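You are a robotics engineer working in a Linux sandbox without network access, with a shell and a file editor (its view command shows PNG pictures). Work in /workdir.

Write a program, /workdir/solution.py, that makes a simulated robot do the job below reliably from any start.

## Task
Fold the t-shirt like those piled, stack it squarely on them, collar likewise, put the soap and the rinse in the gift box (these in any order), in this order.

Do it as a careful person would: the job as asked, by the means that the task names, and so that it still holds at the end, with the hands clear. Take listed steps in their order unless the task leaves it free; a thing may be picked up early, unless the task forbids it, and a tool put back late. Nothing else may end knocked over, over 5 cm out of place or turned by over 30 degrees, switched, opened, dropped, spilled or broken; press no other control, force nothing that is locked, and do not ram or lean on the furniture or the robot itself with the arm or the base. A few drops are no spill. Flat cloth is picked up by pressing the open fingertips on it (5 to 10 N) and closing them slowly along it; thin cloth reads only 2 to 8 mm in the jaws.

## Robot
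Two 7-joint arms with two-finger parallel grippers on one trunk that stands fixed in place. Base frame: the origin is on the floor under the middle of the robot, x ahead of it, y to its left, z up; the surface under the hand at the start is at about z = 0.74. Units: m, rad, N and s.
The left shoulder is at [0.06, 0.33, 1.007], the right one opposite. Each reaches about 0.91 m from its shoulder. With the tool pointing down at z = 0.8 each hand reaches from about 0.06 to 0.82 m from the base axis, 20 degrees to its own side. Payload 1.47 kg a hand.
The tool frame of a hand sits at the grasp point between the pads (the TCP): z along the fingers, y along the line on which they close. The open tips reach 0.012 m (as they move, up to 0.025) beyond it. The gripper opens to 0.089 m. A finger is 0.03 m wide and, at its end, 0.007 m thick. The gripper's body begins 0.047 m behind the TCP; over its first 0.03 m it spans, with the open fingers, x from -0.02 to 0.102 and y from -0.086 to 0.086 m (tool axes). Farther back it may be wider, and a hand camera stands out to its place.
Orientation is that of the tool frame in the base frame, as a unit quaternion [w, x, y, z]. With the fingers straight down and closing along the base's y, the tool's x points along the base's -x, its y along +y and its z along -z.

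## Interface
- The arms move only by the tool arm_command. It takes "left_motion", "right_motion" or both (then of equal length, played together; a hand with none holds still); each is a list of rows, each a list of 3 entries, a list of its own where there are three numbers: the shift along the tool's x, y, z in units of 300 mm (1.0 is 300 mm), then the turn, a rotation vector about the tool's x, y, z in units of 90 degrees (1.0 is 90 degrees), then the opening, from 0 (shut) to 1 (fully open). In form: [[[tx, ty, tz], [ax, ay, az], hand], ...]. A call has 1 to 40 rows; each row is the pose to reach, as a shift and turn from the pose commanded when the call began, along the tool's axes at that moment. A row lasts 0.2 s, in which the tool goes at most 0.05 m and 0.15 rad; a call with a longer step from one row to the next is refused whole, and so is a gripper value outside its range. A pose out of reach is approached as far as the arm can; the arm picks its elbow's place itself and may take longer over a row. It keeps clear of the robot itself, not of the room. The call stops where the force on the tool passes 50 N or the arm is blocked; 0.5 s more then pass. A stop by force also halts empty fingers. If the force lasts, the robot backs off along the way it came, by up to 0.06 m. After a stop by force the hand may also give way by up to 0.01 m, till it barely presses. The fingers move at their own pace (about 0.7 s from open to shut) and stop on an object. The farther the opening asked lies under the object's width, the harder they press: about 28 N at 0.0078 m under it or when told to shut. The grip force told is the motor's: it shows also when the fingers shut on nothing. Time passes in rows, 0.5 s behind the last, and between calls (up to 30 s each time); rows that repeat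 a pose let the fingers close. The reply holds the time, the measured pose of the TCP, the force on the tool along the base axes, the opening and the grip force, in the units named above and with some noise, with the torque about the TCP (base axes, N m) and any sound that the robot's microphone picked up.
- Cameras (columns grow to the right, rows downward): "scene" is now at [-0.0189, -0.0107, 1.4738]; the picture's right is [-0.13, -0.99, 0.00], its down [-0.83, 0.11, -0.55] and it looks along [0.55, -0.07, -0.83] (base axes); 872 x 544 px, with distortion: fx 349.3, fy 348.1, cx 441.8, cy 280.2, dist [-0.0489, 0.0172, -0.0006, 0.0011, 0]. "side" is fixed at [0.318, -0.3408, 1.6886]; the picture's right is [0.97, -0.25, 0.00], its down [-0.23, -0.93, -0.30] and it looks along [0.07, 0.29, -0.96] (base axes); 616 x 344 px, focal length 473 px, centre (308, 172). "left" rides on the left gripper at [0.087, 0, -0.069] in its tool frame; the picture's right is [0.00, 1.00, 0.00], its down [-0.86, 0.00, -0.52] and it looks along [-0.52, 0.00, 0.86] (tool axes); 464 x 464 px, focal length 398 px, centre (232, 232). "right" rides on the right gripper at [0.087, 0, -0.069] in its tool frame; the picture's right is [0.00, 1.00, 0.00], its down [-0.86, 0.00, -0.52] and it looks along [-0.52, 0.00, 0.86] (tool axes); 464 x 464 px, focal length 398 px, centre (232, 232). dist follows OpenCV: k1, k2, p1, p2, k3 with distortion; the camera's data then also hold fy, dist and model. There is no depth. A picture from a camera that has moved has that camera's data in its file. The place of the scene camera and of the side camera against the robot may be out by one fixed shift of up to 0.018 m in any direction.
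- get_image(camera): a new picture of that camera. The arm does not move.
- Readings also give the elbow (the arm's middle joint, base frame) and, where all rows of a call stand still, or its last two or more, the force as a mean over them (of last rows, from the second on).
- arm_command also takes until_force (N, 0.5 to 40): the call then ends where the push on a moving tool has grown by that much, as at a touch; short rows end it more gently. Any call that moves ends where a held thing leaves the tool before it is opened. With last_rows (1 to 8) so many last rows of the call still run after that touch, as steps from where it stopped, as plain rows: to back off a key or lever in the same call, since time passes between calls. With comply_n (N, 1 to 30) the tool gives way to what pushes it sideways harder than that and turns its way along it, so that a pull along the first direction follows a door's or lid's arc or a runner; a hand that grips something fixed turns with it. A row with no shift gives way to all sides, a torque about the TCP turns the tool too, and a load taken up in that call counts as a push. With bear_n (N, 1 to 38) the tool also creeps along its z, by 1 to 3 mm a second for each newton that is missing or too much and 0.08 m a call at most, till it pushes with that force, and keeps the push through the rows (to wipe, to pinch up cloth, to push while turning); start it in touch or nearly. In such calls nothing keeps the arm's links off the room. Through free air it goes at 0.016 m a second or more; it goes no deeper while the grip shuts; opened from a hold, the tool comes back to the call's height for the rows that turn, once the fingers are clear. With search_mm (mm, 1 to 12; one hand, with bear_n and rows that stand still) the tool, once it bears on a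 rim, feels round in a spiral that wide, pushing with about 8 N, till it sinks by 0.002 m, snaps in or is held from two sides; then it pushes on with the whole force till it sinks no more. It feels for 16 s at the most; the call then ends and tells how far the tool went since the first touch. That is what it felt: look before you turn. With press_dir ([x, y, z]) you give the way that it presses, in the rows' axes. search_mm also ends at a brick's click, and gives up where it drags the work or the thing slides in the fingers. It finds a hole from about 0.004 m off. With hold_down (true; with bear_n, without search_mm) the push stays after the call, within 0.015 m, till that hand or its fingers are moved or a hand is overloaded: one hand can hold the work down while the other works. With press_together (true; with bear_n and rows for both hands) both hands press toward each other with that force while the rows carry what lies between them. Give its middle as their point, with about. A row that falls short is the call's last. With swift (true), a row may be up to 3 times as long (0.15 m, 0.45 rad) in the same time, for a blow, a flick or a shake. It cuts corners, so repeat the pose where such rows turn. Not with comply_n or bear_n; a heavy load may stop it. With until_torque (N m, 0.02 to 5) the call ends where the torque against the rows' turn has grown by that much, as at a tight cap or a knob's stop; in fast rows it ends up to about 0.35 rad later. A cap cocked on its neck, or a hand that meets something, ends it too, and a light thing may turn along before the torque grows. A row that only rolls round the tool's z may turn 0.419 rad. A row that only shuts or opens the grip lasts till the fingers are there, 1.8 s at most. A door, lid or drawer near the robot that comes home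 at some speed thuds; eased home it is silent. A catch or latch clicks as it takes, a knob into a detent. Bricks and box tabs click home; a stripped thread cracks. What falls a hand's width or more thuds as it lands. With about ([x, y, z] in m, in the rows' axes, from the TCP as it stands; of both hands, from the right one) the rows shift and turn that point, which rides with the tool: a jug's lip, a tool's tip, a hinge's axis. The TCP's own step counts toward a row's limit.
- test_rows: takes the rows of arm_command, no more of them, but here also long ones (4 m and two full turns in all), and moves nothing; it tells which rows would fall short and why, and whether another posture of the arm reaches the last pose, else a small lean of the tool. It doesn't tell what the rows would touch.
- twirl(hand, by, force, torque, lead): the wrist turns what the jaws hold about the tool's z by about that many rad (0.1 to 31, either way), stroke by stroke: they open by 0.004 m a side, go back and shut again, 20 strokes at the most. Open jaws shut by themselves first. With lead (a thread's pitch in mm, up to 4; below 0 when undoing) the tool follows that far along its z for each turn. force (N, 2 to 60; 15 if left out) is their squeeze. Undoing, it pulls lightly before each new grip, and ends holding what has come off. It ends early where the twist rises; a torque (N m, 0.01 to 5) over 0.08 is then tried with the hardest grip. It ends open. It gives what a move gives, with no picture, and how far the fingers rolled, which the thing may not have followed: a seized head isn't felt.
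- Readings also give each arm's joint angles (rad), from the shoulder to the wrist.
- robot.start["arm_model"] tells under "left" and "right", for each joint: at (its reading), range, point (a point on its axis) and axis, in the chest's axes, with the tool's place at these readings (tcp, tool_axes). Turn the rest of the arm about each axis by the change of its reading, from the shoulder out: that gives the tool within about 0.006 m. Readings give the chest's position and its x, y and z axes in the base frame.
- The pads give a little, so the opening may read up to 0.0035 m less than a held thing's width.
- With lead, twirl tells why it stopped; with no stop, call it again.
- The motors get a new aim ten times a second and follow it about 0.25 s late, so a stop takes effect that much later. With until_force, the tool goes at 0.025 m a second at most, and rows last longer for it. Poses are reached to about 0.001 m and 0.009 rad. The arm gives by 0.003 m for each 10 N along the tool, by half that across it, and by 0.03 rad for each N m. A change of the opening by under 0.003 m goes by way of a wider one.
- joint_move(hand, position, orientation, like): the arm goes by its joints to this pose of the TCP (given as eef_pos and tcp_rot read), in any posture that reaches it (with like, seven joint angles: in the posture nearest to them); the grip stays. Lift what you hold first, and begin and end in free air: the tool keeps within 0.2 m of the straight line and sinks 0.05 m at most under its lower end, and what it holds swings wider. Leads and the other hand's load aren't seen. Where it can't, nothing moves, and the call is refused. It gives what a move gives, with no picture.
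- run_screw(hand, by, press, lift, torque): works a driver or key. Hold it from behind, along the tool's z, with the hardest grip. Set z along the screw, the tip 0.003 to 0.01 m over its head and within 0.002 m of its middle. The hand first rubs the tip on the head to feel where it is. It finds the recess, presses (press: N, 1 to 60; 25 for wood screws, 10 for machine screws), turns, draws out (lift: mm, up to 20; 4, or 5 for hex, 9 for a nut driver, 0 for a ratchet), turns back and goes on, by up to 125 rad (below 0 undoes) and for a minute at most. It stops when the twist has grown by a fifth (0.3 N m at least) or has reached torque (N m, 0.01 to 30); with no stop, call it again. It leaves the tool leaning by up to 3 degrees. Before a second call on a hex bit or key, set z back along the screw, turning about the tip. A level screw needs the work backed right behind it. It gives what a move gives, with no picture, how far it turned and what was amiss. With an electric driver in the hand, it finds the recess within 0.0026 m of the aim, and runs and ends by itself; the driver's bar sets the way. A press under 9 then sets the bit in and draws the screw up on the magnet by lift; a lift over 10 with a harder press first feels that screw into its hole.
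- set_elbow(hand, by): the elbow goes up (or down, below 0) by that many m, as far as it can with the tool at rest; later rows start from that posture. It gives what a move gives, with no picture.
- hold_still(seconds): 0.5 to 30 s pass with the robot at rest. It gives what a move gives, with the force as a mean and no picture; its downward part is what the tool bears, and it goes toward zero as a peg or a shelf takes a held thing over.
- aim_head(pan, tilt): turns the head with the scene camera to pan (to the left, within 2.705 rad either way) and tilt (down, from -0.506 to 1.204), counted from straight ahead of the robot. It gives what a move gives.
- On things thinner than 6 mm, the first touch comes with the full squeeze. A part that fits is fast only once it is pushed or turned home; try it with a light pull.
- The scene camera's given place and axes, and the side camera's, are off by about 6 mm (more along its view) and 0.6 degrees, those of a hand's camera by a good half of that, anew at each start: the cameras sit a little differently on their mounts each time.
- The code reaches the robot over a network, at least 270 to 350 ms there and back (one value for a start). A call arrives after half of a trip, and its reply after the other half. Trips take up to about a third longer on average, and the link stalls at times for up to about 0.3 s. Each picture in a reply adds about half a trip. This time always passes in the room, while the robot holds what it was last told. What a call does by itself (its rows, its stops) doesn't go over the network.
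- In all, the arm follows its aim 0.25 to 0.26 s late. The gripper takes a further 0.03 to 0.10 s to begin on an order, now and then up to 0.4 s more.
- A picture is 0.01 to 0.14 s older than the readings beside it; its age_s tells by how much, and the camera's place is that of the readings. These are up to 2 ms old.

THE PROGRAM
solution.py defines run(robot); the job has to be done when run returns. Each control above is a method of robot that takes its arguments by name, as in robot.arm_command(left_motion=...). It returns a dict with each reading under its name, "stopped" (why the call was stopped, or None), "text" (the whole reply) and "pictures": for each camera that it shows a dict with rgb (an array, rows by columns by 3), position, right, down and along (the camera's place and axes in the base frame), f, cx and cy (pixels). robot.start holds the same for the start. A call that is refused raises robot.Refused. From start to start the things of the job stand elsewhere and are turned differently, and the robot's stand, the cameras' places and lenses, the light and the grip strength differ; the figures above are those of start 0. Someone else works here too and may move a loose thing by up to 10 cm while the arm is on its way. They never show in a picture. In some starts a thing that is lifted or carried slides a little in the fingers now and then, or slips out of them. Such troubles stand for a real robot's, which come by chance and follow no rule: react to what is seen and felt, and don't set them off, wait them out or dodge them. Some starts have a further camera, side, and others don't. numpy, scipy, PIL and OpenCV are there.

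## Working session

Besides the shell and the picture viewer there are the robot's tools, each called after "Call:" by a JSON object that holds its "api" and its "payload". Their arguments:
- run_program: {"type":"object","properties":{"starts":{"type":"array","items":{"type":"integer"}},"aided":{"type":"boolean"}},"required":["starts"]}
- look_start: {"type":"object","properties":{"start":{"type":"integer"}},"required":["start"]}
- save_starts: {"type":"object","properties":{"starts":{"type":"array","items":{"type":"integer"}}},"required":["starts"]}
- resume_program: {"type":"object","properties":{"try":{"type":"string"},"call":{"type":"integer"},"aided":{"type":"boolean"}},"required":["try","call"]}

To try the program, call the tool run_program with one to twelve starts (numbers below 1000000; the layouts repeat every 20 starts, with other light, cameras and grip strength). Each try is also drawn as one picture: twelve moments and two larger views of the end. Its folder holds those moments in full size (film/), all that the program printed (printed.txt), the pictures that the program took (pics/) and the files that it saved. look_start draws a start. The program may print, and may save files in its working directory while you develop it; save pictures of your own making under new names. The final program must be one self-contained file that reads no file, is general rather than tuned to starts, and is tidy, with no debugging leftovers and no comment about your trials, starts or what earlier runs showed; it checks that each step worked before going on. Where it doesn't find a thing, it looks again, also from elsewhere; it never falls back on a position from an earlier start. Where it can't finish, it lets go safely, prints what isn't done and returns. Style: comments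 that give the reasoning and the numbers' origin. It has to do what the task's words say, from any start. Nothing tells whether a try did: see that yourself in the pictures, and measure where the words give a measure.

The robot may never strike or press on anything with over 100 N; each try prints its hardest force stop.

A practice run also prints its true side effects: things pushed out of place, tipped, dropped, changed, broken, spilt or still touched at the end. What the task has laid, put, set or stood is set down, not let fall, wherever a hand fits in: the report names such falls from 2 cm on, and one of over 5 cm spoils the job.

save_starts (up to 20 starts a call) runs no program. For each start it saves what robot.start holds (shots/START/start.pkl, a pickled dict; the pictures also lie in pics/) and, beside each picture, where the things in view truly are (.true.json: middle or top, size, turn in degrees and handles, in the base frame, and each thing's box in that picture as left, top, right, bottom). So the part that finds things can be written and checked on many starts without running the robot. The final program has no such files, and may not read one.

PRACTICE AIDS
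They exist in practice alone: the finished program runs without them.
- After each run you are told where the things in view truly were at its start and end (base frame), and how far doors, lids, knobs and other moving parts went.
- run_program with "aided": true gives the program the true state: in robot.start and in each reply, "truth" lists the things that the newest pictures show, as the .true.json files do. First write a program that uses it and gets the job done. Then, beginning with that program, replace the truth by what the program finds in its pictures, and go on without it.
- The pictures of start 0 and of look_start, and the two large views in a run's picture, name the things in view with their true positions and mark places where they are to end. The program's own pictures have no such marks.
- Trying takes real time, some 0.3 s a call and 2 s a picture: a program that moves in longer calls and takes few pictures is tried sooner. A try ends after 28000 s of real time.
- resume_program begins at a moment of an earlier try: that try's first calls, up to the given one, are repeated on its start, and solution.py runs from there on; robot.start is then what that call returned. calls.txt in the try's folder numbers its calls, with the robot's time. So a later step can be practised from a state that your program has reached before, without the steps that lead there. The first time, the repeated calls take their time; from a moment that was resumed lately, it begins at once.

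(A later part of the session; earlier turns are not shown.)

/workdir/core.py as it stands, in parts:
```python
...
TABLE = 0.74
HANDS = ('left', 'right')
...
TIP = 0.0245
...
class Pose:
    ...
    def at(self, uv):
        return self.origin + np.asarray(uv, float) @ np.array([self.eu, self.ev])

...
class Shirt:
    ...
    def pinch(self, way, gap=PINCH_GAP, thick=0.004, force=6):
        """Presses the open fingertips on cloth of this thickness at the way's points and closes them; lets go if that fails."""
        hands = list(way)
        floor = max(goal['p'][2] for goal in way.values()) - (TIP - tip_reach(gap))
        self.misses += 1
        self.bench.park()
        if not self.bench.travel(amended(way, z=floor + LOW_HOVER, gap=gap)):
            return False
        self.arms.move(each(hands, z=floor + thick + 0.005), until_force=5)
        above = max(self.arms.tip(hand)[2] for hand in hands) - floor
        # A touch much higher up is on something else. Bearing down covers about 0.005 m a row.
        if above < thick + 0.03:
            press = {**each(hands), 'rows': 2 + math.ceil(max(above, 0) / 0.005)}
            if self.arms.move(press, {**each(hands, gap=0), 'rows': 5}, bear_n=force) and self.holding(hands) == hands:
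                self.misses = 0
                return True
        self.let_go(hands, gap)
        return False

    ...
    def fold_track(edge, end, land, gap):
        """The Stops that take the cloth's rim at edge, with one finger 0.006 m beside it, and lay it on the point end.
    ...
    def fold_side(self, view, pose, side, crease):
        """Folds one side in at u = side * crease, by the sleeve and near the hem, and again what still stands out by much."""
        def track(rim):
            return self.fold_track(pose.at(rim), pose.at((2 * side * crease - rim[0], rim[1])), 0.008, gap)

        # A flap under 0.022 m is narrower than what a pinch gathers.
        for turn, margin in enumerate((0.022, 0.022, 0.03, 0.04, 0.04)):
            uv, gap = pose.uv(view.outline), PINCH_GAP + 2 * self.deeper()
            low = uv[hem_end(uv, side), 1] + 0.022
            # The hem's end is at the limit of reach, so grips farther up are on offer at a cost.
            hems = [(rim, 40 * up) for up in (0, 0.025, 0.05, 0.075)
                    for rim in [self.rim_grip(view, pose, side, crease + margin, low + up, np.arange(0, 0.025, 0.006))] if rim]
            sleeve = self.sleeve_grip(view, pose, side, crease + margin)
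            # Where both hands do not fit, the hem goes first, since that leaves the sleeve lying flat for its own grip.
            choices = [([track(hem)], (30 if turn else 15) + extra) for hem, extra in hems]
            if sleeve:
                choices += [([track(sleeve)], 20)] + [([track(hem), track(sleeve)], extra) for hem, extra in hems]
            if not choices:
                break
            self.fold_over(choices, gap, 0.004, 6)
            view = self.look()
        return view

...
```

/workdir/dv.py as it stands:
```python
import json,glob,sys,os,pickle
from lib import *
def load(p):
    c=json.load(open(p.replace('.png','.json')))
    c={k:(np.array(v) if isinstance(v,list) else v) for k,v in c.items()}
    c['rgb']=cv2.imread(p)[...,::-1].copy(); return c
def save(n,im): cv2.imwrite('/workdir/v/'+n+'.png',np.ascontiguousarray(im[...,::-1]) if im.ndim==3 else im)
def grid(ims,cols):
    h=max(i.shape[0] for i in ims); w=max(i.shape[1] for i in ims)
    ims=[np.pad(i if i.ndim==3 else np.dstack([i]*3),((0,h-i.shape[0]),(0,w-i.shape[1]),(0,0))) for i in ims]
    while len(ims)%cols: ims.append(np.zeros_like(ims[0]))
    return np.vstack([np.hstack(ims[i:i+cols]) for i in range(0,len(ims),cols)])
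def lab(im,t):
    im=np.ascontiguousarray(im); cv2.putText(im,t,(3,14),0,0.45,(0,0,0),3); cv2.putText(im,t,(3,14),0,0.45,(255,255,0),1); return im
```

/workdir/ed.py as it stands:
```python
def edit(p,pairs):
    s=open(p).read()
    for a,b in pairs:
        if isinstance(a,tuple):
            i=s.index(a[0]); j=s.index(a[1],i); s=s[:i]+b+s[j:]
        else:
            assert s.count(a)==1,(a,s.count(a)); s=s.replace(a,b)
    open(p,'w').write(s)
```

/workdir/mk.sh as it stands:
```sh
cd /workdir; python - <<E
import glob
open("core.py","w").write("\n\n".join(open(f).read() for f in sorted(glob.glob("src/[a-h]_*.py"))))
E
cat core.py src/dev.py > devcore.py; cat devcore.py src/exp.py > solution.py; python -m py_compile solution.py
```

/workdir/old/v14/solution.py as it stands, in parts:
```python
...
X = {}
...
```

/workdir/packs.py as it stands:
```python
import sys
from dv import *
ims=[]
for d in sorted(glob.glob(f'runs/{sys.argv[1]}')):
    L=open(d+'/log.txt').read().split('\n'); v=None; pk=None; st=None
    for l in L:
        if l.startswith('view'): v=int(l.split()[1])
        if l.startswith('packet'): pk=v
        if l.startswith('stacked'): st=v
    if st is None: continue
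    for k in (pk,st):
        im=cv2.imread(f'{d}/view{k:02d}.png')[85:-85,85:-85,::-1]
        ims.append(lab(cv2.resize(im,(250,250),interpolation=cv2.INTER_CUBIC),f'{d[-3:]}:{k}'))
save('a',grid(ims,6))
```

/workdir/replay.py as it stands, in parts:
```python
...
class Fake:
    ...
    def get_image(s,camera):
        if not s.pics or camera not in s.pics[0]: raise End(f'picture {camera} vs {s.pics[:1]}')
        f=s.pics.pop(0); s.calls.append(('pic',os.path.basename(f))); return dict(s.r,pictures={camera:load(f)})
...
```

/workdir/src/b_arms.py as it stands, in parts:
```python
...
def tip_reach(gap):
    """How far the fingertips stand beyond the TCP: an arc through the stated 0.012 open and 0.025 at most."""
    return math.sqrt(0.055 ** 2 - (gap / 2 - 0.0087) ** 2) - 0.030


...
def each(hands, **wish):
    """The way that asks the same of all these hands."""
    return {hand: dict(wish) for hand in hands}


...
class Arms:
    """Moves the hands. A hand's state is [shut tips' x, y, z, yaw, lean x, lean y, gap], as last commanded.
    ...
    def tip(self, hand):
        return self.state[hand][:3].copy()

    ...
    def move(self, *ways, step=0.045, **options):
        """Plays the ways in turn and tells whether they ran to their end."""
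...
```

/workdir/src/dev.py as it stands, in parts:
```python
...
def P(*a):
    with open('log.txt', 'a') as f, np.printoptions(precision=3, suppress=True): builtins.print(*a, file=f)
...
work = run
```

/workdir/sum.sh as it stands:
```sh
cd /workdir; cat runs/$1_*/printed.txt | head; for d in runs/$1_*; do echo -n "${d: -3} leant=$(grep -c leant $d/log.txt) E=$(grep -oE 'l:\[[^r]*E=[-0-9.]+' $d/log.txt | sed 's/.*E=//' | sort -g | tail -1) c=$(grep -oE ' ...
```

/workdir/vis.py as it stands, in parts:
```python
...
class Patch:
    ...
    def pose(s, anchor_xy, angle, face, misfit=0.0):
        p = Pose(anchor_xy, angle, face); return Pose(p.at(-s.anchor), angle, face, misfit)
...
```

View /workdir/v/a.png

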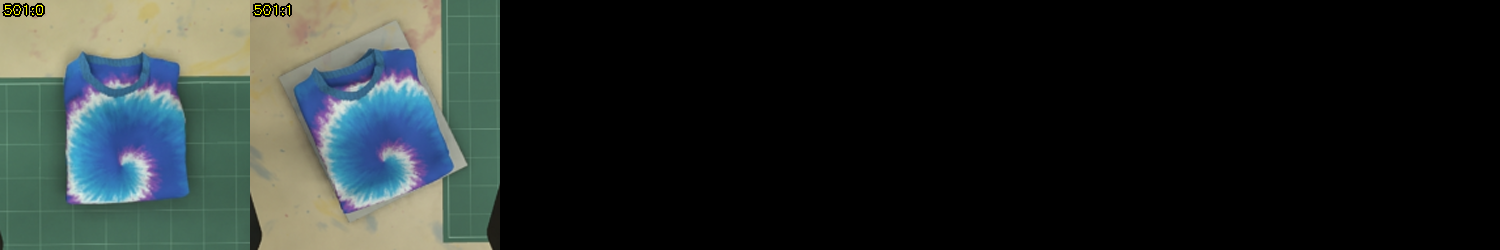

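```bash
cd /workdir && tail -12 runs/029_start510/solution.py | cut -c1-260; sed -n '104,114p' runs/029_start510/calls.txt; sed -n 112,122p runs/028_start510/log.txt | cut -c1-200
```

```text
def run(robot):
    print(robot.start['stopped']); print(robot.start['text'])
    robot.get_image(camera='scene'); robot.get_image(camera='left'); robot.get_image(camera='right')
104 247.2 s arm_command
105 250.2 s arm_command
106 250.5 s get_image
107 253.1 s arm_command
108 256.3 s arm_command
109 258.4 s arm_command
110 260.6 s arm_command
111 262.9 s arm_command
112 263.2 s get_image
113 263.7 s get_image
114 264.1 s get_image
side Pose([0.4645, -0.0923],177.3,1,misfit 0.036) 
   u: {-0.24: [-76.0, 81.0], -0.18: [-79.0, 83.0], -0.12: [-80.0, 79.0], -0.06: [-85.0, 78.0], 0: [-88.0, 75.0], 0.06: [-91.0, 80.0], 0.11: [-93.0, 82.0]} 
   v: {-0.14: [-72.0, 161.0], -0.07: [-269.0, 171.0], 0: [-268.0, 159.0], 0.07: [-265.0, 152.0], 0.14: [-264.0, 146.0]}
c=0.21[   13s t=177.4] travel  l:[0.66, 0.42, 1.0] y=3.14 l=[0.0, 0.0] g=0.0890 F=[-0.4, 0.5, 0.6] e=0.12 E=0.25,0.5,0.3,0.2 r:[0.66, -0.42, 1.0] y=3.14 l=[0.0, -0.0] g=0.0890 F=[0.5, 1.0, 0.9] e=0.21
c=0.05[   13s t=179.8] travel  l:[0.326, -0.014, 0.855] y=4.68 l=[0.04, -0.18] g=0.0560 F=[-0.4, 0.5, 0.6] e=0.13 E=0.25,0.5,0.3,0.2 r:[0.298, -0.163, 0.855] y=1.54 l=[0.04, -0.12] g=0.0560 F=[0.5, 1.
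c=0.03[   13s t=181.0] travel  l:[0.336, -0.027, 0.789] y=4.68 l=[0.04, -0.18] g=0.0560 F=[-0.4, 0.5, 0.6] e=0.07 E=0.25,0.5,0.3,0.2 r:[0.312, -0.154, 0.789] y=1.54 l=[0.04, -0.12] g=0.0560 F=[0.5, 1.
c=0.03[   13s t=182.0] touch  l:[0.336, -0.027, 0.753] y=4.68 l=[0.04, -0.18] g=0.0560 F=[-0.4, 0.5, 0.6] e=0.05 E=0.25,0.5,0.3,0.2 r:[0.312, -0.154, 0.753] y=1.54 l=[0.04, -0.12] g=0.0560 F=[0.5, 1.0
c=0.03[   13s t=184.0] pinch  l:[0.336, -0.027, 0.753] y=4.68 l=[0.04, -0.18] g=0.0040 F=[-0.4, 0.5, 0.6] e=0.05 E=0.25,0.5,0.3,0.2 r:[0.312, -0.154, 0.753] y=1.54 l=[0.04, -0.12] g=0.0040 F=[0.5, 1.0
c=0.03[   13s t=187.8] fold_over  l:[0.698, -0.039, 0.758] y=4.68 l=[0.13, -0.08] g=0.0040 F=[-0.4, 0.5, 0.6] e=0.21 E=0.25,0.5,0.3,0.2 r:[0.71, -0.167, 0.758] y=1.54 l=[0.0, 0.0] g=0.0040 F=[0.5, 1.0
c=0.04[   13s t=189.4] sweep_off  l:[0.738, -0.04, 0.791] y=4.68 l=[0.26, -0.14] g=0.0280 F=[-0.4, 0.5, 0.6] e=0.21 E=0.25,0.5,0.3,0.2 r:[0.75, -0.168, 0.791] y=1.54 l=[0.14, -0.04] g=0.0280 F=[0.5, 1
c=0.04[   13s t=190.6] travel  l:[0.724, -0.032, 0.855] y=4.68 l=[0.26, -0.14] g=0.0280 F=[-0.4, 0.5, 0.6] e=0.16 E=0.25,0.5,0.3,0.2 r:[0.734, -0.172, 0.855] y=1.54 l=[0.14, -0.04] g=0.0280 F=[0.5, 1.
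```

```bash
cd /workdir && cat > src/exp.py <<'E'
def run(robot):
    a = Arms(robot); hands = list(HANDS)
    floor = TABLE + 0.002 - (TIP - tip_reach(0.056))
    above = max(a.tip(h)[2] for h in hands) - floor
    P('above', above)
    a.move({**each(hands), 'rows': 2 + math.ceil(max(above, 0) / 0.005)}, {**each(hands, gap=0), 'rows': 5}, bear_n=8)
    a.move(each(hands, by=[0.02, 0, 0.06]))
    robot.get_image(camera='scene')
E
sh mk.sh
```

```text
(no output)
```

Call:
{"api": "resume_program", "payload": {"try": "028_start510", "call": 110, "aided": true}}

```text
start 510: the program ran to its end; ended at 267 s after 3 calls; force stops 0; side effects: tee is still touched; picture: runs/031_start510/film.png
truly, at the start (base frame, m): tie-dyed t-shirt middle [0.461, -0.066, 0.772], its own corners (two of the hem, then the upper outer ends) [[0.382, -0.07, 0.741], [0.454, -0.062, 0.741], [0.51, -0.164, 0.741], [0.406, 0.011, 0.741]], the middle of its top edge [0.545, -0.088, 0.745], 20% lying open; soap middle [0.458, -0.242, 0.752], turned 67.0 degrees; gift box top [0.372, -0.39, 0.753], turned -93.0 degrees; rinse middle [0.489, -0.342, 0.785], turned -112.0 degrees; gift box middle [0.372, -0.39, 0.766], turned -93.0 degrees; gift board middle [0.442, -0.394, 0.744], turned -93.0 degrees; bandana middle [0.586, -0.56, 0.765], its own corners [[0.565, -0.58, 0.741], [0.492, -0.507, 0.747], [0.572, -0.609, 0.765], [0.708, -0.566, 0.741]], 17% lying open; folded stock shirt middle [0.414, 0.282, 0.801], turned -81.0 degrees; folded stock shirt middle [0.414, 0.276, 0.78], turned -80.0 degrees
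truly, at the end (base frame, m): tie-dyed t-shirt middle [0.487, -0.099, 0.756], its own corners (two of the hem, then the upper outer ends) [[0.705, -0.075, 0.764], [0.696, -0.113, 0.763], [0.399, -0.131, 0.763], [0.408, -0.086, 0.765]], the middle of its top edge [0.332, -0.11, 0.818], 41% lying open; soap middle [0.247, -0.548, 0.752], turned 65.0 degrees; gift box top [0.372, -0.39, 0.753], turned -93.0 degrees; rinse middle [0.376, -0.526, 0.776], turned -113.0 degrees; gift box middle [0.372, -0.39, 0.766], turned -93.0 degrees; gift board middle [0.442, -0.394, 0.744], turned -93.0 degrees; folded stock shirt middle [0.414, 0.276, 0.78], turned -80.0 degrees; folded stock shirt middle [0.414, 0.282, 0.801], turned -81.0 degrees; folded stock shirt middle [0.425, 0.288, 0.759], turned -82.0 degrees; market board middle [0.418, 0.282, 0.744], turned -81.0 degrees
```

```bash
cd /workdir && cut -c1-260 runs/031_start510/log.txt
```

```text
above 0.011706843159116853
c=0.03[  352s t=265.2] run  l:[0.336, -0.03, 0.746] y=4.68 l=[0.04, -0.18] g=0.0045 F=[1.7, 0.2, 7.0] e=0.06 E=0.28,0.2,0.3,0.7 r:[0.311, -0.154, 0.746] y=1.54 l=[0.04, -0.12] g=0.0037 F=[0.8, -1.0, 8.9] e=0.02 E=-0.29,-0.3,-0.1,1.0
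c=0.03[  359s t=266.6] run  l:[0.356, -0.03, 0.806] y=4.68 l=[0.04, -0.18] g=0.0045 F=[0.3, 0.1, -0.9] e=0.04 E=0.29,-0.0,0.2,0.8 r:[0.331, -0.154, 0.806] y=1.54 l=[0.04, -0.12] g=0.0033 F=[0.1, -0.1, -0.2] e=0.07 E=-0.28,-0.2,-0.3,0.9
```

```bash
cd /workdir && python - <<'E'
from ed import edit
edit('src/g_shirt.py',[
("""        def track(rim):
            return self.fold_track(pose.at(rim), pose.at((2 * side * crease - rim[0], rim[1])), 0.008, gap)
""","""        def track(rim, spare=0.0):
            return self.fold_track(pose.at(rim), pose.at((2 * side * (crease + spare) - rim[0], rim[1])), 0.008, gap)
"""),
("""                choices += [([track(sleeve)], 20)] + [([track(hem), track(sleeve)], extra) for hem, extra in hems]
""","""                # Two hands draw the flap taut, which rolls its crease in by half of what a finger gathers (0.014 m).
                choices += [([track(sleeve)], 20)] + [([track(hem, 0.007), track(sleeve, 0.007)], extra) for hem, extra in hems]
"""),
("""            # A touch much higher up is on something else. Bearing down covers about 0.005 m a row.
""" if False else """        # A touch much higher up is on something else. Bearing down covers about 0.005 m a row.
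""","""        # A touch much higher up is on something else. Bearing down covers about 0.005 m a row; the fingers then shut
        # over five rows, slowly enough for the cloth to rise between them instead of wedging under them.
"""),
("""        Where the far hand would fall short, the packet is let down directly, or else a little askew or short.\"\"\"""",
 """        Where the far hand would fall short, the packet is let down directly, or else a little askew or short; 0.03 rad
        shifts its corners by 0.003 to 0.004 m, so the two count alike.\"\"\""""),
])
E
cat > src/exp.py <<'E'
def run(robot):
    X.update(limit=4500)
    work(robot)
E
sh mk.sh; awk 'length>130' core.py | wc -l
```

```text
0
```

Call:
{"api": "run_program", "payload": {"starts": [521,536,522,523,525,527,532,533,535,537,538,539], "aided": true}}

```text
start 521: the program ran to its end; ended at 411 s after 168 calls; force stops 0; side effects: none; picture: runs/032_start521/film.png
truly, at the start (base frame, m): tie-dyed t-shirt middle [0.511, 0.084, 0.772], its own corners (two of the hem, then the upper outer ends) [[0.432, 0.08, 0.741], [0.504, 0.088, 0.741], [0.56, -0.014, 0.741], [0.456, 0.161, 0.741]], the middle of its top edge [0.595, 0.062, 0.745], 20% lying open; soap middle [0.6, -0.248, 0.761], turned -6.0 degrees; gift box top [0.428, -0.24, 0.753], turned -91.0 degrees; rinse middle [0.615, -0.181, 0.785], turned 94.0 degrees; gift box middle [0.428, -0.24, 0.766], turned -91.0 degrees; gift board middle [0.498, -0.242, 0.744], turned -91.0 degrees; bandana middle [0.636, -0.41, 0.765], its own corners [[0.615, -0.43, 0.741], [0.542, -0.357, 0.747], [0.622, -0.459, 0.765], [0.758, -0.416, 0.741]], 17% lying open
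truly, at the end (base frame, m): tie-dyed t-shirt middle [0.473, 0.435, 0.824], its own corners (two of the hem, then the upper outer ends) [[0.544, 0.521, 0.822], [0.542, 0.458, 0.824], [0.539, 0.398, 0.828], [0.499, 0.437, 0.828]], the middle of its top edge [0.584, 0.468, 0.816], 28% lying open; soap middle [0.45, -0.249, 0.765], turned -91.0 degrees; gift box top [0.428, -0.24, 0.753], turned -91.0 degrees; rinse middle [0.389, -0.228, 0.789], turned 94.0 degrees; bandana middle [0.636, -0.41, 0.765], its own corners [[0.615, -0.43, 0.741], [0.542, -0.357, 0.747], [0.622, -0.459, 0.765], [0.758, -0.416, 0.741]], 17% lying open; folded stock shirt middle [0.484, 0.439, 0.801], turned -64.0 degrees; folded stock shirt middle [0.485, 0.433, 0.78], turned -63.0 degrees; folded stock shirt middle [0.492, 0.438, 0.759], turned -66.0 degrees; market board middle [0.488, 0.44, 0.744], turned -64.0 degrees; gift board middle [0.498, -0.242, 0.744], turned -91.0 degrees; gift box middle [0.428, -0.24, 0.766], turned -91.0 degrees

start 536: the program ran to its end; ended at 422 s after 184 calls; force stops 0; side effects: none; picture: runs/032_start536/film.png
truly, at the start (base frame, m): tie-dyed t-shirt middle [0.611, -0.016, 0.772], its own corners (two of the hem, then the upper outer ends) [[0.532, -0.02, 0.741], [0.604, -0.012, 0.741], [0.66, -0.114, 0.741], [0.556, 0.061, 0.741]], the middle of its top edge [0.695, -0.038, 0.745], 20% lying open; soap middle [0.711, -0.371, 0.761], turned 47.0 degrees; gift box top [0.519, -0.339, 0.753], turned -89.0 degrees; rinse middle [0.698, -0.204, 0.758], turned -178.0 degrees; gift box middle [0.519, -0.339, 0.766], turned -89.0 degrees; gift board middle [0.589, -0.337, 0.744], turned -89.0 degrees; bandana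 middle [0.736, -0.51, 0.765], its own corners [[0.715, -0.53, 0.741], [0.642, -0.457, 0.747], [0.722, -0.559, 0.765], [0.859, -0.516, 0.741]], 17% lying open
truly, at the end (base frame, m): tie-dyed t-shirt middle [0.542, 0.366, 0.82], its own corners (two of the hem, then the upper outer ends) [[0.593, 0.487, 0.757], [0.617, 0.353, 0.821], [0.557, 0.39, 0.826], [0.583, 0.397, 0.817]], the middle of its top edge [0.657, 0.396, 0.813], 31% lying open; soap middle [0.552, -0.355, 0.765], turned 90.0 degrees; gift box top [0.518, -0.339, 0.753], turned -89.0 degrees; rinse middle [0.484, -0.359, 0.771], turned 0.0 degrees; folded stock shirt middle [0.551, 0.357, 0.801], turned -73.0 degrees; folded stock shirt middle [0.552, 0.351, 0.78], turned -71.0 degrees; bandana middle [0.736, -0.51, 0.765], its own corners [[0.715, -0.53, 0.741], [0.642, -0.457, 0.747], [0.722, -0.559, 0.765], [0.859, -0.516, 0.741]], 17% lying open; folded stock shirt middle [0.561, 0.361, 0.759], turned -74.0 degrees; gift board middle [0.589, -0.337, 0.744], turned -89.0 degrees; market board middle [0.556, 0.357, 0.744], turned -73.0 degrees; gift box middle [0.518, -0.339, 0.766], turned -89.0 degrees

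start 522: the program ran to its end; ended at 521 s after 234 calls; force stops 0; side effects: none; picture: runs/032_start522/film.png
truly, at the start (base frame, m): tie-dyed t-shirt middle [0.555, -0.084, 0.772], its own corners (two of the hem, then the upper outer ends) [[0.634, -0.079, 0.741], [0.562, -0.088, 0.741], [0.506, 0.014, 0.741], [0.61, -0.161, 0.741]], the middle of its top edge [0.471, -0.062, 0.745], 21% lying open; soap middle [0.632, -0.292, 0.758], turned 132.0 degrees; gift box top [0.431, -0.393, 0.753], turned -89.0 degrees; rinse middle [0.666, -0.431, 0.785], turned -140.0 degrees; gift box middle [0.431, -0.393, 0.766], turned -89.0 degrees; gift board middle [0.501, -0.392, 0.744], turned -89.0 degrees; folded stock shirt middle [0.525, 0.205, 0.801], turned -87.0 degrees; bandana middle [0.686, -0.56, 0.765], its own corners [[0.665, -0.58, 0.741], [0.592, -0.507, 0.747], [0.672, -0.609, 0.765], [0.809, -0.566, 0.741]], 17% lying open; folded stock shirt middle [0.524, 0.199, 0.78], turned -86.0 degrees; folded stock shirt middle [0.536, 0.206, 0.759], turned -89.0 degrees; market board middle [0.529, 0.204, 0.744], turned -87.0 degrees
truly, at the end (base frame, m): tie-dyed t-shirt middle [0.524, 0.2, 0.823], its own corners (two of the hem, then the upper outer ends) [[0.616, 0.24, 0.821], [0.631, 0.126, 0.818], [0.569, 0.156, 0.832], [0.513, 0.196, 0.817]], the middle of its top edge [0.626, 0.246, 0.82], 31% lying open; soap middle [0.458, -0.41, 0.765], turned 90.0 degrees; gift box top [0.431, -0.395, 0.753], turned -90.0 degrees; rinse middle [0.391, -0.386, 0.789], turned -95.0 degrees; bandana middle [0.686, -0.56, 0.765], its own corners [[0.665, -0.58, 0.741], [0.592, -0.507, 0.747], [0.672, -0.609, 0.765], [0.809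, -0.566, 0.741]], 17% lying open; gift board middle [0.501, -0.392, 0.744], turned -89.0 degrees; folded stock shirt middle [0.524, 0.206, 0.801], turned -87.0 degrees; gift box middle [0.431, -0.395, 0.766], turned -90.0 degrees; folded stock shirt middle [0.524, 0.2, 0.78], turned -86.0 degrees; folded stock shirt middle [0.536, 0.206, 0.759], turned -89.0 degrees; market board middle [0.529, 0.204, 0.744], turned -87.0 degrees

start 523: the program ran to its end; ended at 417 s after 193 calls; force stops 0; side effects: none; picture: runs/032_start523/film.png
truly, at the start (base frame, m): tie-dyed t-shirt middle [0.511, 0.034, 0.772], its own corners (two of the hem, then the upper outer ends) [[0.432, 0.03, 0.741], [0.504, 0.038, 0.741], [0.56, -0.064, 0.741], [0.456, 0.111, 0.741]], the middle of its top edge [0.595, 0.012, 0.745], 20% lying open; soap middle [0.591, -0.113, 0.752], turned 98.0 degrees; gift box top [0.388, -0.302, 0.753], turned -89.0 degrees; rinse middle [0.501, -0.359, 0.785], turned -171.0 degrees; gift box middle [0.388, -0.302, 0.766], turned -89.0 degrees; gift board middle [0.458, -0.301, 0.744], turned -89.0 degrees; bandana middle [0.636, -0.46, 0.765], its own corners [[0.615, -0.48, 0.741], [0.542, -0.407, 0.747], [0.622, -0.509, 0.765], [0.758, -0.466, 0.741]], 17% lying open
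truly, at the end (base frame, m): tie-dyed t-shirt middle [0.445, 0.431, 0.824], its own corners (two of the hem, then the upper outer ends) [[0.551, 0.46, 0.819], [0.521, 0.398, 0.825], [0.478, 0.432, 0.824], [0.473, 0.507, 0.826]], the middle of its top edge [0.549, 0.415, 0.813], 27% lying open; soap middle [0.358, -0.317, 0.765], turned 90.0 degrees; gift box top [0.388, -0.302, 0.753], turned -89.0 degrees; rinse middle [0.424, -0.311, 0.789], turned -149.0 degrees; bandana middle [0.636, -0.46, 0.765], its own corners [[0.615, -0.48, 0.741], [0.542, -0.407, 0.747], [0.622, -0.509, 0.765], [0.758, -0.466, 0.741]], 17% lying open; folded stock shirt middle [0.451, 0.427, 0.801], turned -98.0 degrees; folded stock shirt middle [0.449, 0.422, 0.78], turned -97.0 degrees; folded stock shirt middle [0.459, 0.418, 0.759], turned -100.0 degrees; market board middle [0.455, 0.426, 0.744], turned -98.0 degrees; gift board middle [0.458, -0.301, 0.744], turned -89.0 degrees; gift box middle [0.388, -0.302, 0.766], turned -89.0 degrees

start 525: the program ran to its end; ended at 413 s after 186 calls; force stops 0; side effects: none; picture: runs/032_start525/film.png
truly, at the start (base frame, m): tie-dyed t-shirt middle [0.461, 0.084, 0.772], its own corners (two of the hem, then the upper outer ends) [[0.382, 0.08, 0.741], [0.454, 0.088, 0.741], [0.51, -0.014, 0.741], [0.406, 0.161, 0.741]], the middle of its top edge [0.545, 0.062, 0.745], 20% lying open; soap middle [0.596, -0.143, 0.757], turned 165.0 degrees; gift box top [0.34, -0.207, 0.753], turned -97.0 degrees; rinse middle [0.466, -0.158, 0.785], turned -150.0 degrees; bandana middle [0.586, -0.41, 0.765], its own corners [[0.565, -0.43, 0.741], [0.492, -0.357, 0.747], [0.572, -0.459, 0.765], [0.708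, -0.416, 0.741]], 17% lying open; gift board middle [0.409, -0.215, 0.744], turned -97.0 degrees; gift box middle [0.34, -0.207, 0.766], turned -97.0 degrees
truly, at the end (base frame, m): tie-dyed t-shirt middle [0.41, 0.482, 0.825], its own corners (two of the hem, then the upper outer ends) [[0.51, 0.508, 0.822], [0.492, 0.444, 0.824], [0.431, 0.456, 0.828], [0.421, 0.5, 0.823]], the middle of its top edge [0.517, 0.457, 0.813], 26% lying open; soap middle [0.365, -0.227, 0.765], turned 83.0 degrees; gift box top [0.34, -0.207, 0.753], turned -97.0 degrees; rinse middle [0.302, -0.205, 0.789], turned -157.0 degrees; bandana middle [0.586, -0.41, 0.765], its own corners [[0.565, -0.43, 0.741], [0.492, -0.357, 0.747], [0.572, -0.459, 0.765], [0.708, -0.416, 0.741]], 17% lying open; folded stock shirt middle [0.41, 0.48, 0.801], turned -104.0 degrees; folded stock shirt middle [0.407, 0.475, 0.78], turned -103.0 degrees; folded stock shirt middle [0.417, 0.474, 0.759], turned -106.0 degrees; market board middle [0.414, 0.478, 0.744], turned -104.0 degrees; gift board middle [0.409, -0.215, 0.744], turned -97.0 degrees

start 527: the program ran to its end; ended at 413 s after 175 calls; force stops 0; side effects: none; picture: runs/032_start527/film.png
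truly, at the start (base frame, m): tie-dyed t-shirt middle [0.555, -0.084, 0.772], its own corners (two of the hem, then the upper outer ends) [[0.634, -0.08, 0.741], [0.562, -0.088, 0.741], [0.506, 0.014, 0.741], [0.61, -0.161, 0.741]], the middle of its top edge [0.471, -0.062, 0.745], 21% lying open; soap middle [0.658, -0.454, 0.761], turned 30.0 degrees; gift box top [0.463, -0.406, 0.753], turned -88.0 degrees; rinse middle [0.657, -0.297, 0.776], turned 76.0 degrees; gift box middle [0.463, -0.406, 0.766], turned -88.0 degrees; gift board middle [0.533, -0.403, 0.744], turned -88.0 degrees
truly, at the end (base frame, m): tie-dyed t-shirt middle [0.538, 0.327, 0.824], its own corners (two of the hem, then the upper outer ends) [[0.627, 0.382, 0.821], [0.582, 0.326, 0.821], [0.538, 0.321, 0.824], [0.594, 0.391, 0.821]], the middle of its top edge [0.656, 0.308, 0.812], 30% lying open; soap middle [0.43, -0.422, 0.765], turned 92.0 degrees; gift box top [0.464, -0.406, 0.753], turned -88.0 degrees; rinse middle [0.498, -0.397, 0.789], turned 100.0 degrees; folded stock shirt middle [0.54, 0.322, 0.801], turned -92.0 degrees; folded stock shirt middle [0.539, 0.316, 0.78], turned -91.0 degrees; bandana middle [0.686, -0.56, 0.765], its own corners [[0.665, -0.58, 0.741], [0.592, -0.507, 0.747], [0.672, -0.609, 0.765], [0.808, -0.566, 0.741]], 17% lying open; folded stock shirt middle [0.549, 0.318, 0.759], turned -94.0 degrees; gift board middle [0.533, -0.403, 0.744], turned -88.0 degrees; market board middle [0.544, 0.321, 0.744], turned -92.0 degrees; gift box middle [0.464, -0.406, 0.766], turned -88.0 degrees

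start 532: the program ran to its end; ended at 464 s after 201 calls; force stops 0; side effects: none; picture: runs/032_start532/film.png
truly, at the start (base frame, m): tie-dyed t-shirt middle [0.505, 0.016, 0.772], its own corners (two of the hem, then the upper outer ends) [[0.584, 0.02, 0.741], [0.512, 0.012, 0.741], [0.456, 0.114, 0.741], [0.56, -0.061, 0.741]], the middle of its top edge [0.421, 0.038, 0.745], 21% lying open; soap middle [0.537, -0.272, 0.761], turned 150.0 degrees; gift box top [0.398, -0.283, 0.753], turned -90.0 degrees; rinse middle [0.689, -0.236, 0.758], turned 89.0 degrees; gift box middle [0.398, -0.283, 0.766], turned -90.0 degrees; gift board middle [0.468, -0.283, 0.744], turned -90.0 degrees; bandana middle [0.636, -0.46, 0.765], its own corners [[0.615, -0.48, 0.741], [0.542, -0.407, 0.747], [0.622, -0.509, 0.765], [0.758, -0.466, 0.741]], 17% lying open; folded stock shirt middle [0.419, 0.395, 0.801], turned -95.0 degrees; folded stock shirt middle [0.417, 0.389, 0.78], turned -94.0 degrees
truly, at the end (base frame, m): tie-dyed t-shirt middle [0.418, 0.396, 0.824], its own corners (two of the hem, then the upper outer ends) [[0.527, 0.437, 0.816], [0.497, 0.389, 0.826], [0.445, 0.386, 0.826], [0.451, 0.432, 0.821]], the middle of its top edge [0.526, 0.374, 0.815], 27% lying open; soap middle [0.371, -0.27, 0.765], turned 90.0 degrees; gift box top [0.398, -0.283, 0.753], turned -90.0 degrees; rinse middle [0.432, -0.284, 0.771], turned 180.0 degrees; bandana middle [0.636, -0.46, 0.765], its own corners [[0.615, -0.48, 0.741], [0.542, -0.407, 0.747], [0.622, -0.509, 0.765], [0.758, -0.466, 0.741]], 17% lying open; folded stock shirt middle [0.415, 0.395, 0.801], turned -95.0 degrees; folded stock shirt middle [0.414,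 0.389, 0.78], turned -94.0 degrees; folded stock shirt middle [0.424, 0.388, 0.759], turned -97.0 degrees; market board middle [0.423, 0.393, 0.744], turned -95.0 degrees; gift board middle [0.468, -0.283, 0.744], turned -90.0 degrees; gift box middle [0.398, -0.283, 0.766], turned -90.0 degrees

start 533: the program ran to its end; ended at 367 s after 156 calls; force stops 0; side effects: none; picture: runs/032_start533/film.png
truly, at the start (base frame, m): tie-dyed t-shirt middle [0.461, 0.034, 0.772], its own corners (two of the hem, then the upper outer ends) [[0.382, 0.03, 0.741], [0.454, 0.038, 0.741], [0.51, -0.064, 0.741], [0.406, 0.111, 0.741]], the middle of its top edge [0.545, 0.012, 0.745], 20% lying open; soap middle [0.476, -0.292, 0.761], turned 77.0 degrees; gift box top [0.352, -0.275, 0.753], turned -101.0 degrees; rinse middle [0.584, -0.291, 0.785], turned 124.0 degrees; folded stock shirt middle [0.422, 0.349, 0.801], turned -87.0 degrees; folded stock shirt middle [0.422, 0.343, 0.78], turned -86.0 degrees; folded stock shirt middle [0.434, 0.35, 0.759], turned -89.0 degrees; gift box middle [0.352, -0.275, 0.766], turned -101.0 degrees; market board middle [0.427, 0.348, 0.744], turned -88.0 degrees; gift board middle [0.42, -0.289, 0.744], turned -101.0 degrees; bandana middle [0.586, -0.46, 0.765], its own corners [[0.565, -0.48, 0.741], [0.492, -0.407, 0.747], [0.572, -0.509, 0.765], [0.708, -0.466, 0.741]], 17% lying open
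truly, at the end (base frame, m): tie-dyed t-shirt middle [0.417, 0.355, 0.825], its own corners (two of the hem, then the upper outer ends) [[0.509, 0.399, 0.816], [0.51, 0.337, 0.825], [0.428, 0.325, 0.821], [0.437, 0.411, 0.829]], the middle of its top edge [0.521, 0.345, 0.813], 26% lying open; soap middle [0.381, -0.297, 0.765], turned 79.0 degrees; gift box top [0.353, -0.275, 0.753], turned -101.0 degrees; rinse middle [0.316, -0.275, 0.789], turned 113.0 degrees; bandana middle [0.586, -0.46, 0.765], its own corners [[0.565, -0.48, 0.741], [0.492, -0.407, 0.747], [0.572, -0.509, 0.765], [0.708, -0.466, 0.741]], 17% lying open; folded stock shirt middle [0.422, 0.353, 0.801], turned -87.0 degrees; folded stock shirt middle [0.422, 0.344, 0.78], turned -86.0 degrees; folded stock shirt middle [0.434, 0.35, 0.759], turned -89.0 degrees; market board middle [0.427, 0.348, 0.744], turned -88.0 degrees; gift board middle [0.42, -0.289, 0.744], turned -101.0 degrees; gift box middle [0.353, -0.275, 0.766], turned -101.0 degrees

start 535: the program ran to its end; ended at 404 s after 170 calls; force stops 0; side effects: none; picture: runs/032_start535/film.png
truly, at the start (base frame, m): tie-dyed t-shirt middle [0.461, -0.016, 0.772], its own corners (two of the hem, then the upper outer ends) [[0.382, -0.02, 0.741], [0.454, -0.012, 0.741], [0.51, -0.114, 0.741], [0.406, 0.061, 0.741]], the middle of its top edge [0.545, -0.038, 0.745], 20% lying open; soap middle [0.611, -0.237, 0.757], turned 171.0 degrees; gift box top [0.357, -0.313, 0.753], turned -90.0 degrees; rinse middle [0.656, -0.345, 0.758], turned -87.0 degrees; gift box middle [0.357, -0.313, 0.766], turned -90.0 degrees; bandana middle [0.586, -0.51, 0.765], its own corners [[0.565, -0.53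, 0.741], [0.492, -0.457, 0.747], [0.572, -0.559, 0.765], [0.709, -0.516, 0.741]], 17% lying open; gift board middle [0.427, -0.313, 0.744], turned -90.0 degrees; folded stock shirt middle [0.42, 0.308, 0.801], turned -88.0 degrees; folded stock shirt middle [0.419, 0.302, 0.78], turned -87.0 degrees; folded stock shirt middle [0.43, 0.308, 0.759], turned -90.0 degrees; market board middle [0.424, 0.307, 0.744], turned -88.0 degrees
truly, at the end (base frame, m): tie-dyed t-shirt middle [0.42, 0.311, 0.824], its own corners (two of the hem, then the upper outer ends) [[0.512, 0.359, 0.822], [0.505, 0.278, 0.821], [0.431, 0.27, 0.829], [0.442, 0.329, 0.821]], the middle of its top edge [0.527, 0.324, 0.813], 29% lying open; soap middle [0.384, -0.328, 0.765], turned 90.0 degrees; gift box top [0.357, -0.311, 0.753], turned -91.0 degrees; rinse middle [0.343, -0.289, 0.771], turned -90.0 degrees; bandana middle [0.586, -0.51, 0.765], its own corners [[0.565, -0.53, 0.741], [0.492, -0.457, 0.747], [0.572, -0.559, 0.765], [0.709, -0.516, 0.741]], 17% lying open; folded stock shirt middle [0.419, 0.308, 0.801], turned -88.0 degrees; folded stock shirt middle [0.419, 0.302, 0.78], turned -87.0 degrees; folded stock shirt middle [0.43, 0.308, 0.759], turned -90.0 degrees; gift board middle [0.427, -0.313, 0.744], turned -90.0 degrees; market board middle [0.424, 0.307, 0.744], turned -88.0 degrees; gift box middle [0.357, -0.311, 0.766], turned -91.0 degrees

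start 537: the program ran to its end; ended at 505 s after 228 calls; force stops 0; side effects: none; picture: runs/032_start537/film.png
truly, at the start (base frame, m): tie-dyed t-shirt middle [0.455, -0.034, 0.772], its own corners (two of the hem, then the upper outer ends) [[0.534, -0.029, 0.741], [0.462, -0.038, 0.741], [0.406, 0.064, 0.741], [0.51, -0.111, 0.741]], the middle of its top edge [0.371, -0.012, 0.745], 21% lying open; soap middle [0.599, -0.345, 0.757], turned 178.0 degrees; gift box top [0.348, -0.333, 0.753], turned -90.0 degrees; rinse middle [0.484, -0.271, 0.785], turned -179.0 degrees; bandana middle [0.586, -0.51, 0.765], its own corners [[0.565, -0.53, 0.741], [0.492, -0.457, 0.747], [0.572, -0.559, 0.765], [0.709, -0.516, 0.741]], 17% lying open; gift box middle [0.348, -0.333, 0.766], turned -90.0 degrees; gift board middle [0.418, -0.333, 0.744], turned -90.0 degrees; folded stock shirt middle [0.441, 0.287, 0.801], turned -62.0 degrees
truly, at the end (base frame, m): tie-dyed t-shirt middle [0.449, 0.285, 0.824], its own corners (two of the hem, then the upper outer ends) [[0.52, 0.389, 0.818], [0.512, 0.311, 0.832], [0.525, 0.26, 0.822], [0.45, 0.327, 0.816]], the middle of its top edge [0.543, 0.338, 0.827], 29% lying open; soap middle [0.382, -0.348, 0.765], turned 90.0 degrees; gift box top [0.349, -0.334, 0.753], turned -90.0 degrees; rinse middle [0.315, -0.323, 0.789], turned -135.0 degrees; bandana middle [0.586, -0.51, 0.765], its own corners [[0.565, -0.53, 0.741], [0.492, -0.457, 0.747], [0.572, -0.559, 0.765], [0.709, -0.516, 0.741]], 17% lying open; folded stock shirt middle [0.441, 0.287, 0.801], turned -62.0 degrees; folded stock shirt middle [0.443, 0.281, 0.78], turned -61.0 degrees; folded stock shirt middle [0.449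, 0.286, 0.759], turned -63.0 degrees; market board middle [0.446, 0.288, 0.744], turned -62.0 degrees; gift board middle [0.418, -0.333, 0.744], turned -90.0 degrees; gift box middle [0.349, -0.334, 0.766], turned -90.0 degrees

start 538: the program ran to its end; ended at 374 s after 166 calls; force stops 0; side effects: none; picture: runs/032_start538/film.png
truly, at the start (base frame, m): tie-dyed t-shirt middle [0.511, 0.034, 0.772], its own corners (two of the hem, then the upper outer ends) [[0.432, 0.03, 0.741], [0.504, 0.038, 0.741], [0.56, -0.064, 0.741], [0.456, 0.111, 0.741]], the middle of its top edge [0.595, 0.012, 0.745], 20% lying open; soap middle [0.666, -0.233, 0.758], turned -111.0 degrees; gift box top [0.411, -0.288, 0.753], turned -87.0 degrees; rinse middle [0.536, -0.31, 0.785], turned -157.0 degrees; gift box middle [0.411, -0.288, 0.766], turned -87.0 degrees; gift board middle [0.481, -0.285, 0.744], turned -87.0 degrees; bandana middle [0.636, -0.46, 0.765], its own corners [[0.615, -0.48, 0.741], [0.542, -0.407, 0.747], [0.622, -0.509, 0.765], [0.758, -0.466, 0.741]], 17% lying open; folded stock shirt middle [0.466, 0.351, 0.801], turned -109.0 degrees; folded stock shirt middle [0.463, 0.346, 0.78], turned -108.0 degrees; folded stock shirt middle [0.473, 0.348, 0.759], turned -111.0 degrees; market board middle [0.47, 0.349, 0.744], turned -109.0 degrees
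truly, at the end (base frame, m): tie-dyed t-shirt middle [0.464, 0.349, 0.826], its own corners (two of the hem, then the upper outer ends) [[0.584, 0.374, 0.819], [0.533, 0.274, 0.828], [0.494, 0.262, 0.826], [0.49, 0.394, 0.825]], the middle of its top edge [0.564, 0.31, 0.821], 26% lying open; soap middle [0.386, -0.303, 0.765], turned -88.0 degrees; gift box top [0.411, -0.288, 0.753], turned -87.0 degrees; rinse middle [0.45, -0.272, 0.789], turned -153.0 degrees; bandana middle [0.636, -0.46, 0.765], its own corners [[0.615, -0.48, 0.741], [0.542, -0.407, 0.747], [0.622, -0.509, 0.765], [0.758, -0.466, 0.741]], 17% lying open; folded stock shirt middle [0.466, 0.351, 0.801], turned -109.0 degrees; folded stock shirt middle [0.463, 0.346, 0.78], turned -108.0 degrees; folded stock shirt middle [0.473, 0.348, 0.759], turned -111.0 degrees; market board middle [0.47, 0.349, 0.744], turned -109.0 degrees; gift board middle [0.481, -0.285, 0.744], turned -87.0 degrees; gift box middle [0.411, -0.288, 0.766], turned -87.0 degrees

start 539: the program ran to its end; ended at 446 s after 194 calls; force stops 0; side effects: none; picture: runs/032_start539/film.png
truly, at the start (base frame, m): tie-dyed t-shirt middle [0.461, 0.034, 0.772], its own corners (two of the hem, then the upper outer ends) [[0.382, 0.03, 0.741], [0.454, 0.038, 0.741], [0.51, -0.064, 0.741], [0.406, 0.111, 0.741]], the middle of its top edge [0.545, 0.012, 0.745], 20% lying open; soap middle [0.6, -0.284, 0.758], turned -145.0 degrees; gift box top [0.35, -0.304, 0.753], turned -91.0 degrees; rinse middle [0.479, -0.177, 0.776], turned 48.0 degrees; bandana middle [0.586, -0.46, 0.765], its own corners [[0.565, -0.48, 0.741], [0.492, -0.407, 0.747], [0.572, -0.509, 0.765], [0.708,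 -0.466, 0.741]], 17% lying open; gift box middle [0.35, -0.304, 0.766], turned -91.0 degrees; gift board middle [0.42, -0.305, 0.744], turned -91.0 degrees; folded stock shirt middle [0.409, 0.353, 0.801], turned -95.0 degrees; folded stock shirt middle [0.408, 0.348, 0.78], turned -94.0 degrees
truly, at the end (base frame, m): tie-dyed t-shirt middle [0.411, 0.349, 0.824], its own corners (two of the hem, then the upper outer ends) [[0.503, 0.387, 0.827], [0.493, 0.325, 0.824], [0.464, 0.265, 0.818], [0.422, 0.407, 0.823]], the middle of its top edge [0.52, 0.343, 0.812], 29% lying open; soap middle [0.32, -0.319, 0.765], turned -90.0 degrees; gift box top [0.35, -0.303, 0.753], turned -91.0 degrees; rinse middle [0.387, -0.294, 0.789], turned 71.0 degrees; bandana middle [0.586, -0.46, 0.765], its own corners [[0.565, -0.48, 0.741], [0.492, -0.407, 0.747], [0.572, -0.509, 0.765], [0.708, -0.466, 0.741]], 17% lying open; folded stock shirt middle [0.409, 0.354, 0.801], turned -95.0 degrees; folded stock shirt middle [0.408, 0.348, 0.78], turned -94.0 degrees; folded stock shirt middle [0.418, 0.347, 0.759], turned -97.0 degrees; market board middle [0.413, 0.352, 0.744], turned -95.0 degrees; gift board middle [0.42, -0.305, 0.744], turned -91.0 degrees; gift box middle [0.35, -0.303, 0.766], turned -91.0 degrees
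```

```bash
cd /workdir; bash sum.sh 032 | cut -c1-220; python creases.py 'runs/032_*' | cut -c1-200; grep -c "pinch STOP" runs/032_*/log.txt | tr '\n' ' ' | sed 's/runs.032_start//g; s/.log.txt//g'; python packs.py '032_*'
```

```text
521 leant=0 E=0.45 c=-0.00 P 5.0,[0.227, 0.193],0.758) m 0.032) stray 0.002 | m 0.040 off [-0.001 -0.001] -6.934 stray 0.001 True 
522 leant=0 E=0.41 c=0.02 P 349.2,[0.214, 0.201],0.758) m 0.083) stray 0.017 | m 0.139 off [0.002 0.01 ] 3.036 stray 0.022 True 
523 leant=0 E=0.43 c=0.02 P -3.8,[0.231, 0.184],0.758) m 0.093) stray 0.003 | m 0.053 off [ 0.004 -0.003] -1.762 stray 0.007 True 
525 leant=0 E=0.43 c=0.02 P 3.8,[0.229, 0.177],0.758) m 0.068) stray 0.012 | m 0.054 off [ 0.01  -0.002] 0.891 stray 0.001 True 
527 leant=0 E=0.39 c=-0.01 P 4.0,[0.237, 0.192],0.758) m 0.108) stray 0.006 | m 0.112 off [0.01  0.001] -1.147 stray 0.007 True 
532 leant=0 E=0.44 c=0.01 P 351.4,[0.216, 0.187],0.758) m 0.045) stray 0.002 | m 0.060 off [ 0.001 -0.005] -1.976 stray 0.004 True 
533 leant=0 E=0.46 c=0.02 P 2.6,[0.219, 0.186],0.758) m 0.058) stray 0.003 | m 0.053 off [0.004 0.002] 2.636 stray 0.005 True 
535 leant=0 E=0.43 c=0.02 P 350.6,[0.221, 0.193],0.758) m 0.054) stray 0.002 | m 0.073 off [0.008 0.002] 1.774 stray 0.014 True 
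536 leant=0 E=0.39 c=0.00 P 354.8,[0.225, 0.211],0.758) m 0.118) stray 0.014 | m 0.113 off [0.01  0.003] 2.366 stray 0.007 True 
537 leant=0 E=0.43 c=0.02 P -1.9,[0.209, 0.195],0.758) m 0.058) stray 0.005 | m 0.089 off [ 0.002 -0.001] -0.045 stray 0.015 True 
538 leant=0 E=0.42 c=0.01 P -1.1,[0.221, 0.189],0.758) m 0.052) stray 0.004 | m 0.072 off [ 0.006 -0.001] 2.352 stray 0.007 True 
539 leant=0 E=0.45 c=0.02 P 352.4,[0.225, 0.203],0.758) m 0.073) stray 0.003 | m 0.100 off [ 0.009 -0.006] -2.193 stray 0.010 True 
521 1 1 e1    -9 e2    -1 w  184 top  194 tilt -2.8 n4 | 522 2 2 e1     0 e2     1 w  190 top  181 tilt -0.9 n4 | 523 1 1 e1    -2 e2   -23 w  166 top  185 tilt -1.3 n4 |
525 1 2 e1   -14 e2     0 w  180 top  176 tilt -4.4 n4 | 527 2 1 e1    -4 e2   -14 w  175 top  185 tilt  0.8 n4 | 532 1 1 e1    -6 e2   -15 w  173 top  189 tilt -5.0 n4 |
533 1 1 e1   -10 e2   -10 w  173 top  184 tilt  1.7 n4 | 535 1 1 e1    -3 e2    -4 w  185 top  186 tilt  2.8 n4 | 536 2 2 e1     4 e2    16 w  205 top  183 tilt  1.8 n4 |
537 1 1 e1    -9 e2    -3 w  182 top  197 tilt -1.0 n4 | 538 1 1 e1   -32 e2     4 w  166 top  185 tilt -4.0 n4 | 539 1 1 e1    -6 e2    -9 w  179 top  196 tilt -2.5 n4 |

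[ -7.6  -4.9 179.9  -1.2   4. ] [ 8.7  9.8 10.3  2.5  0. ] -0.12529900616318304
521:0 522:0 523:0 525:0 527:0 532:0 533:0 535:0 536:0 537:0 538:0 539:0 
```

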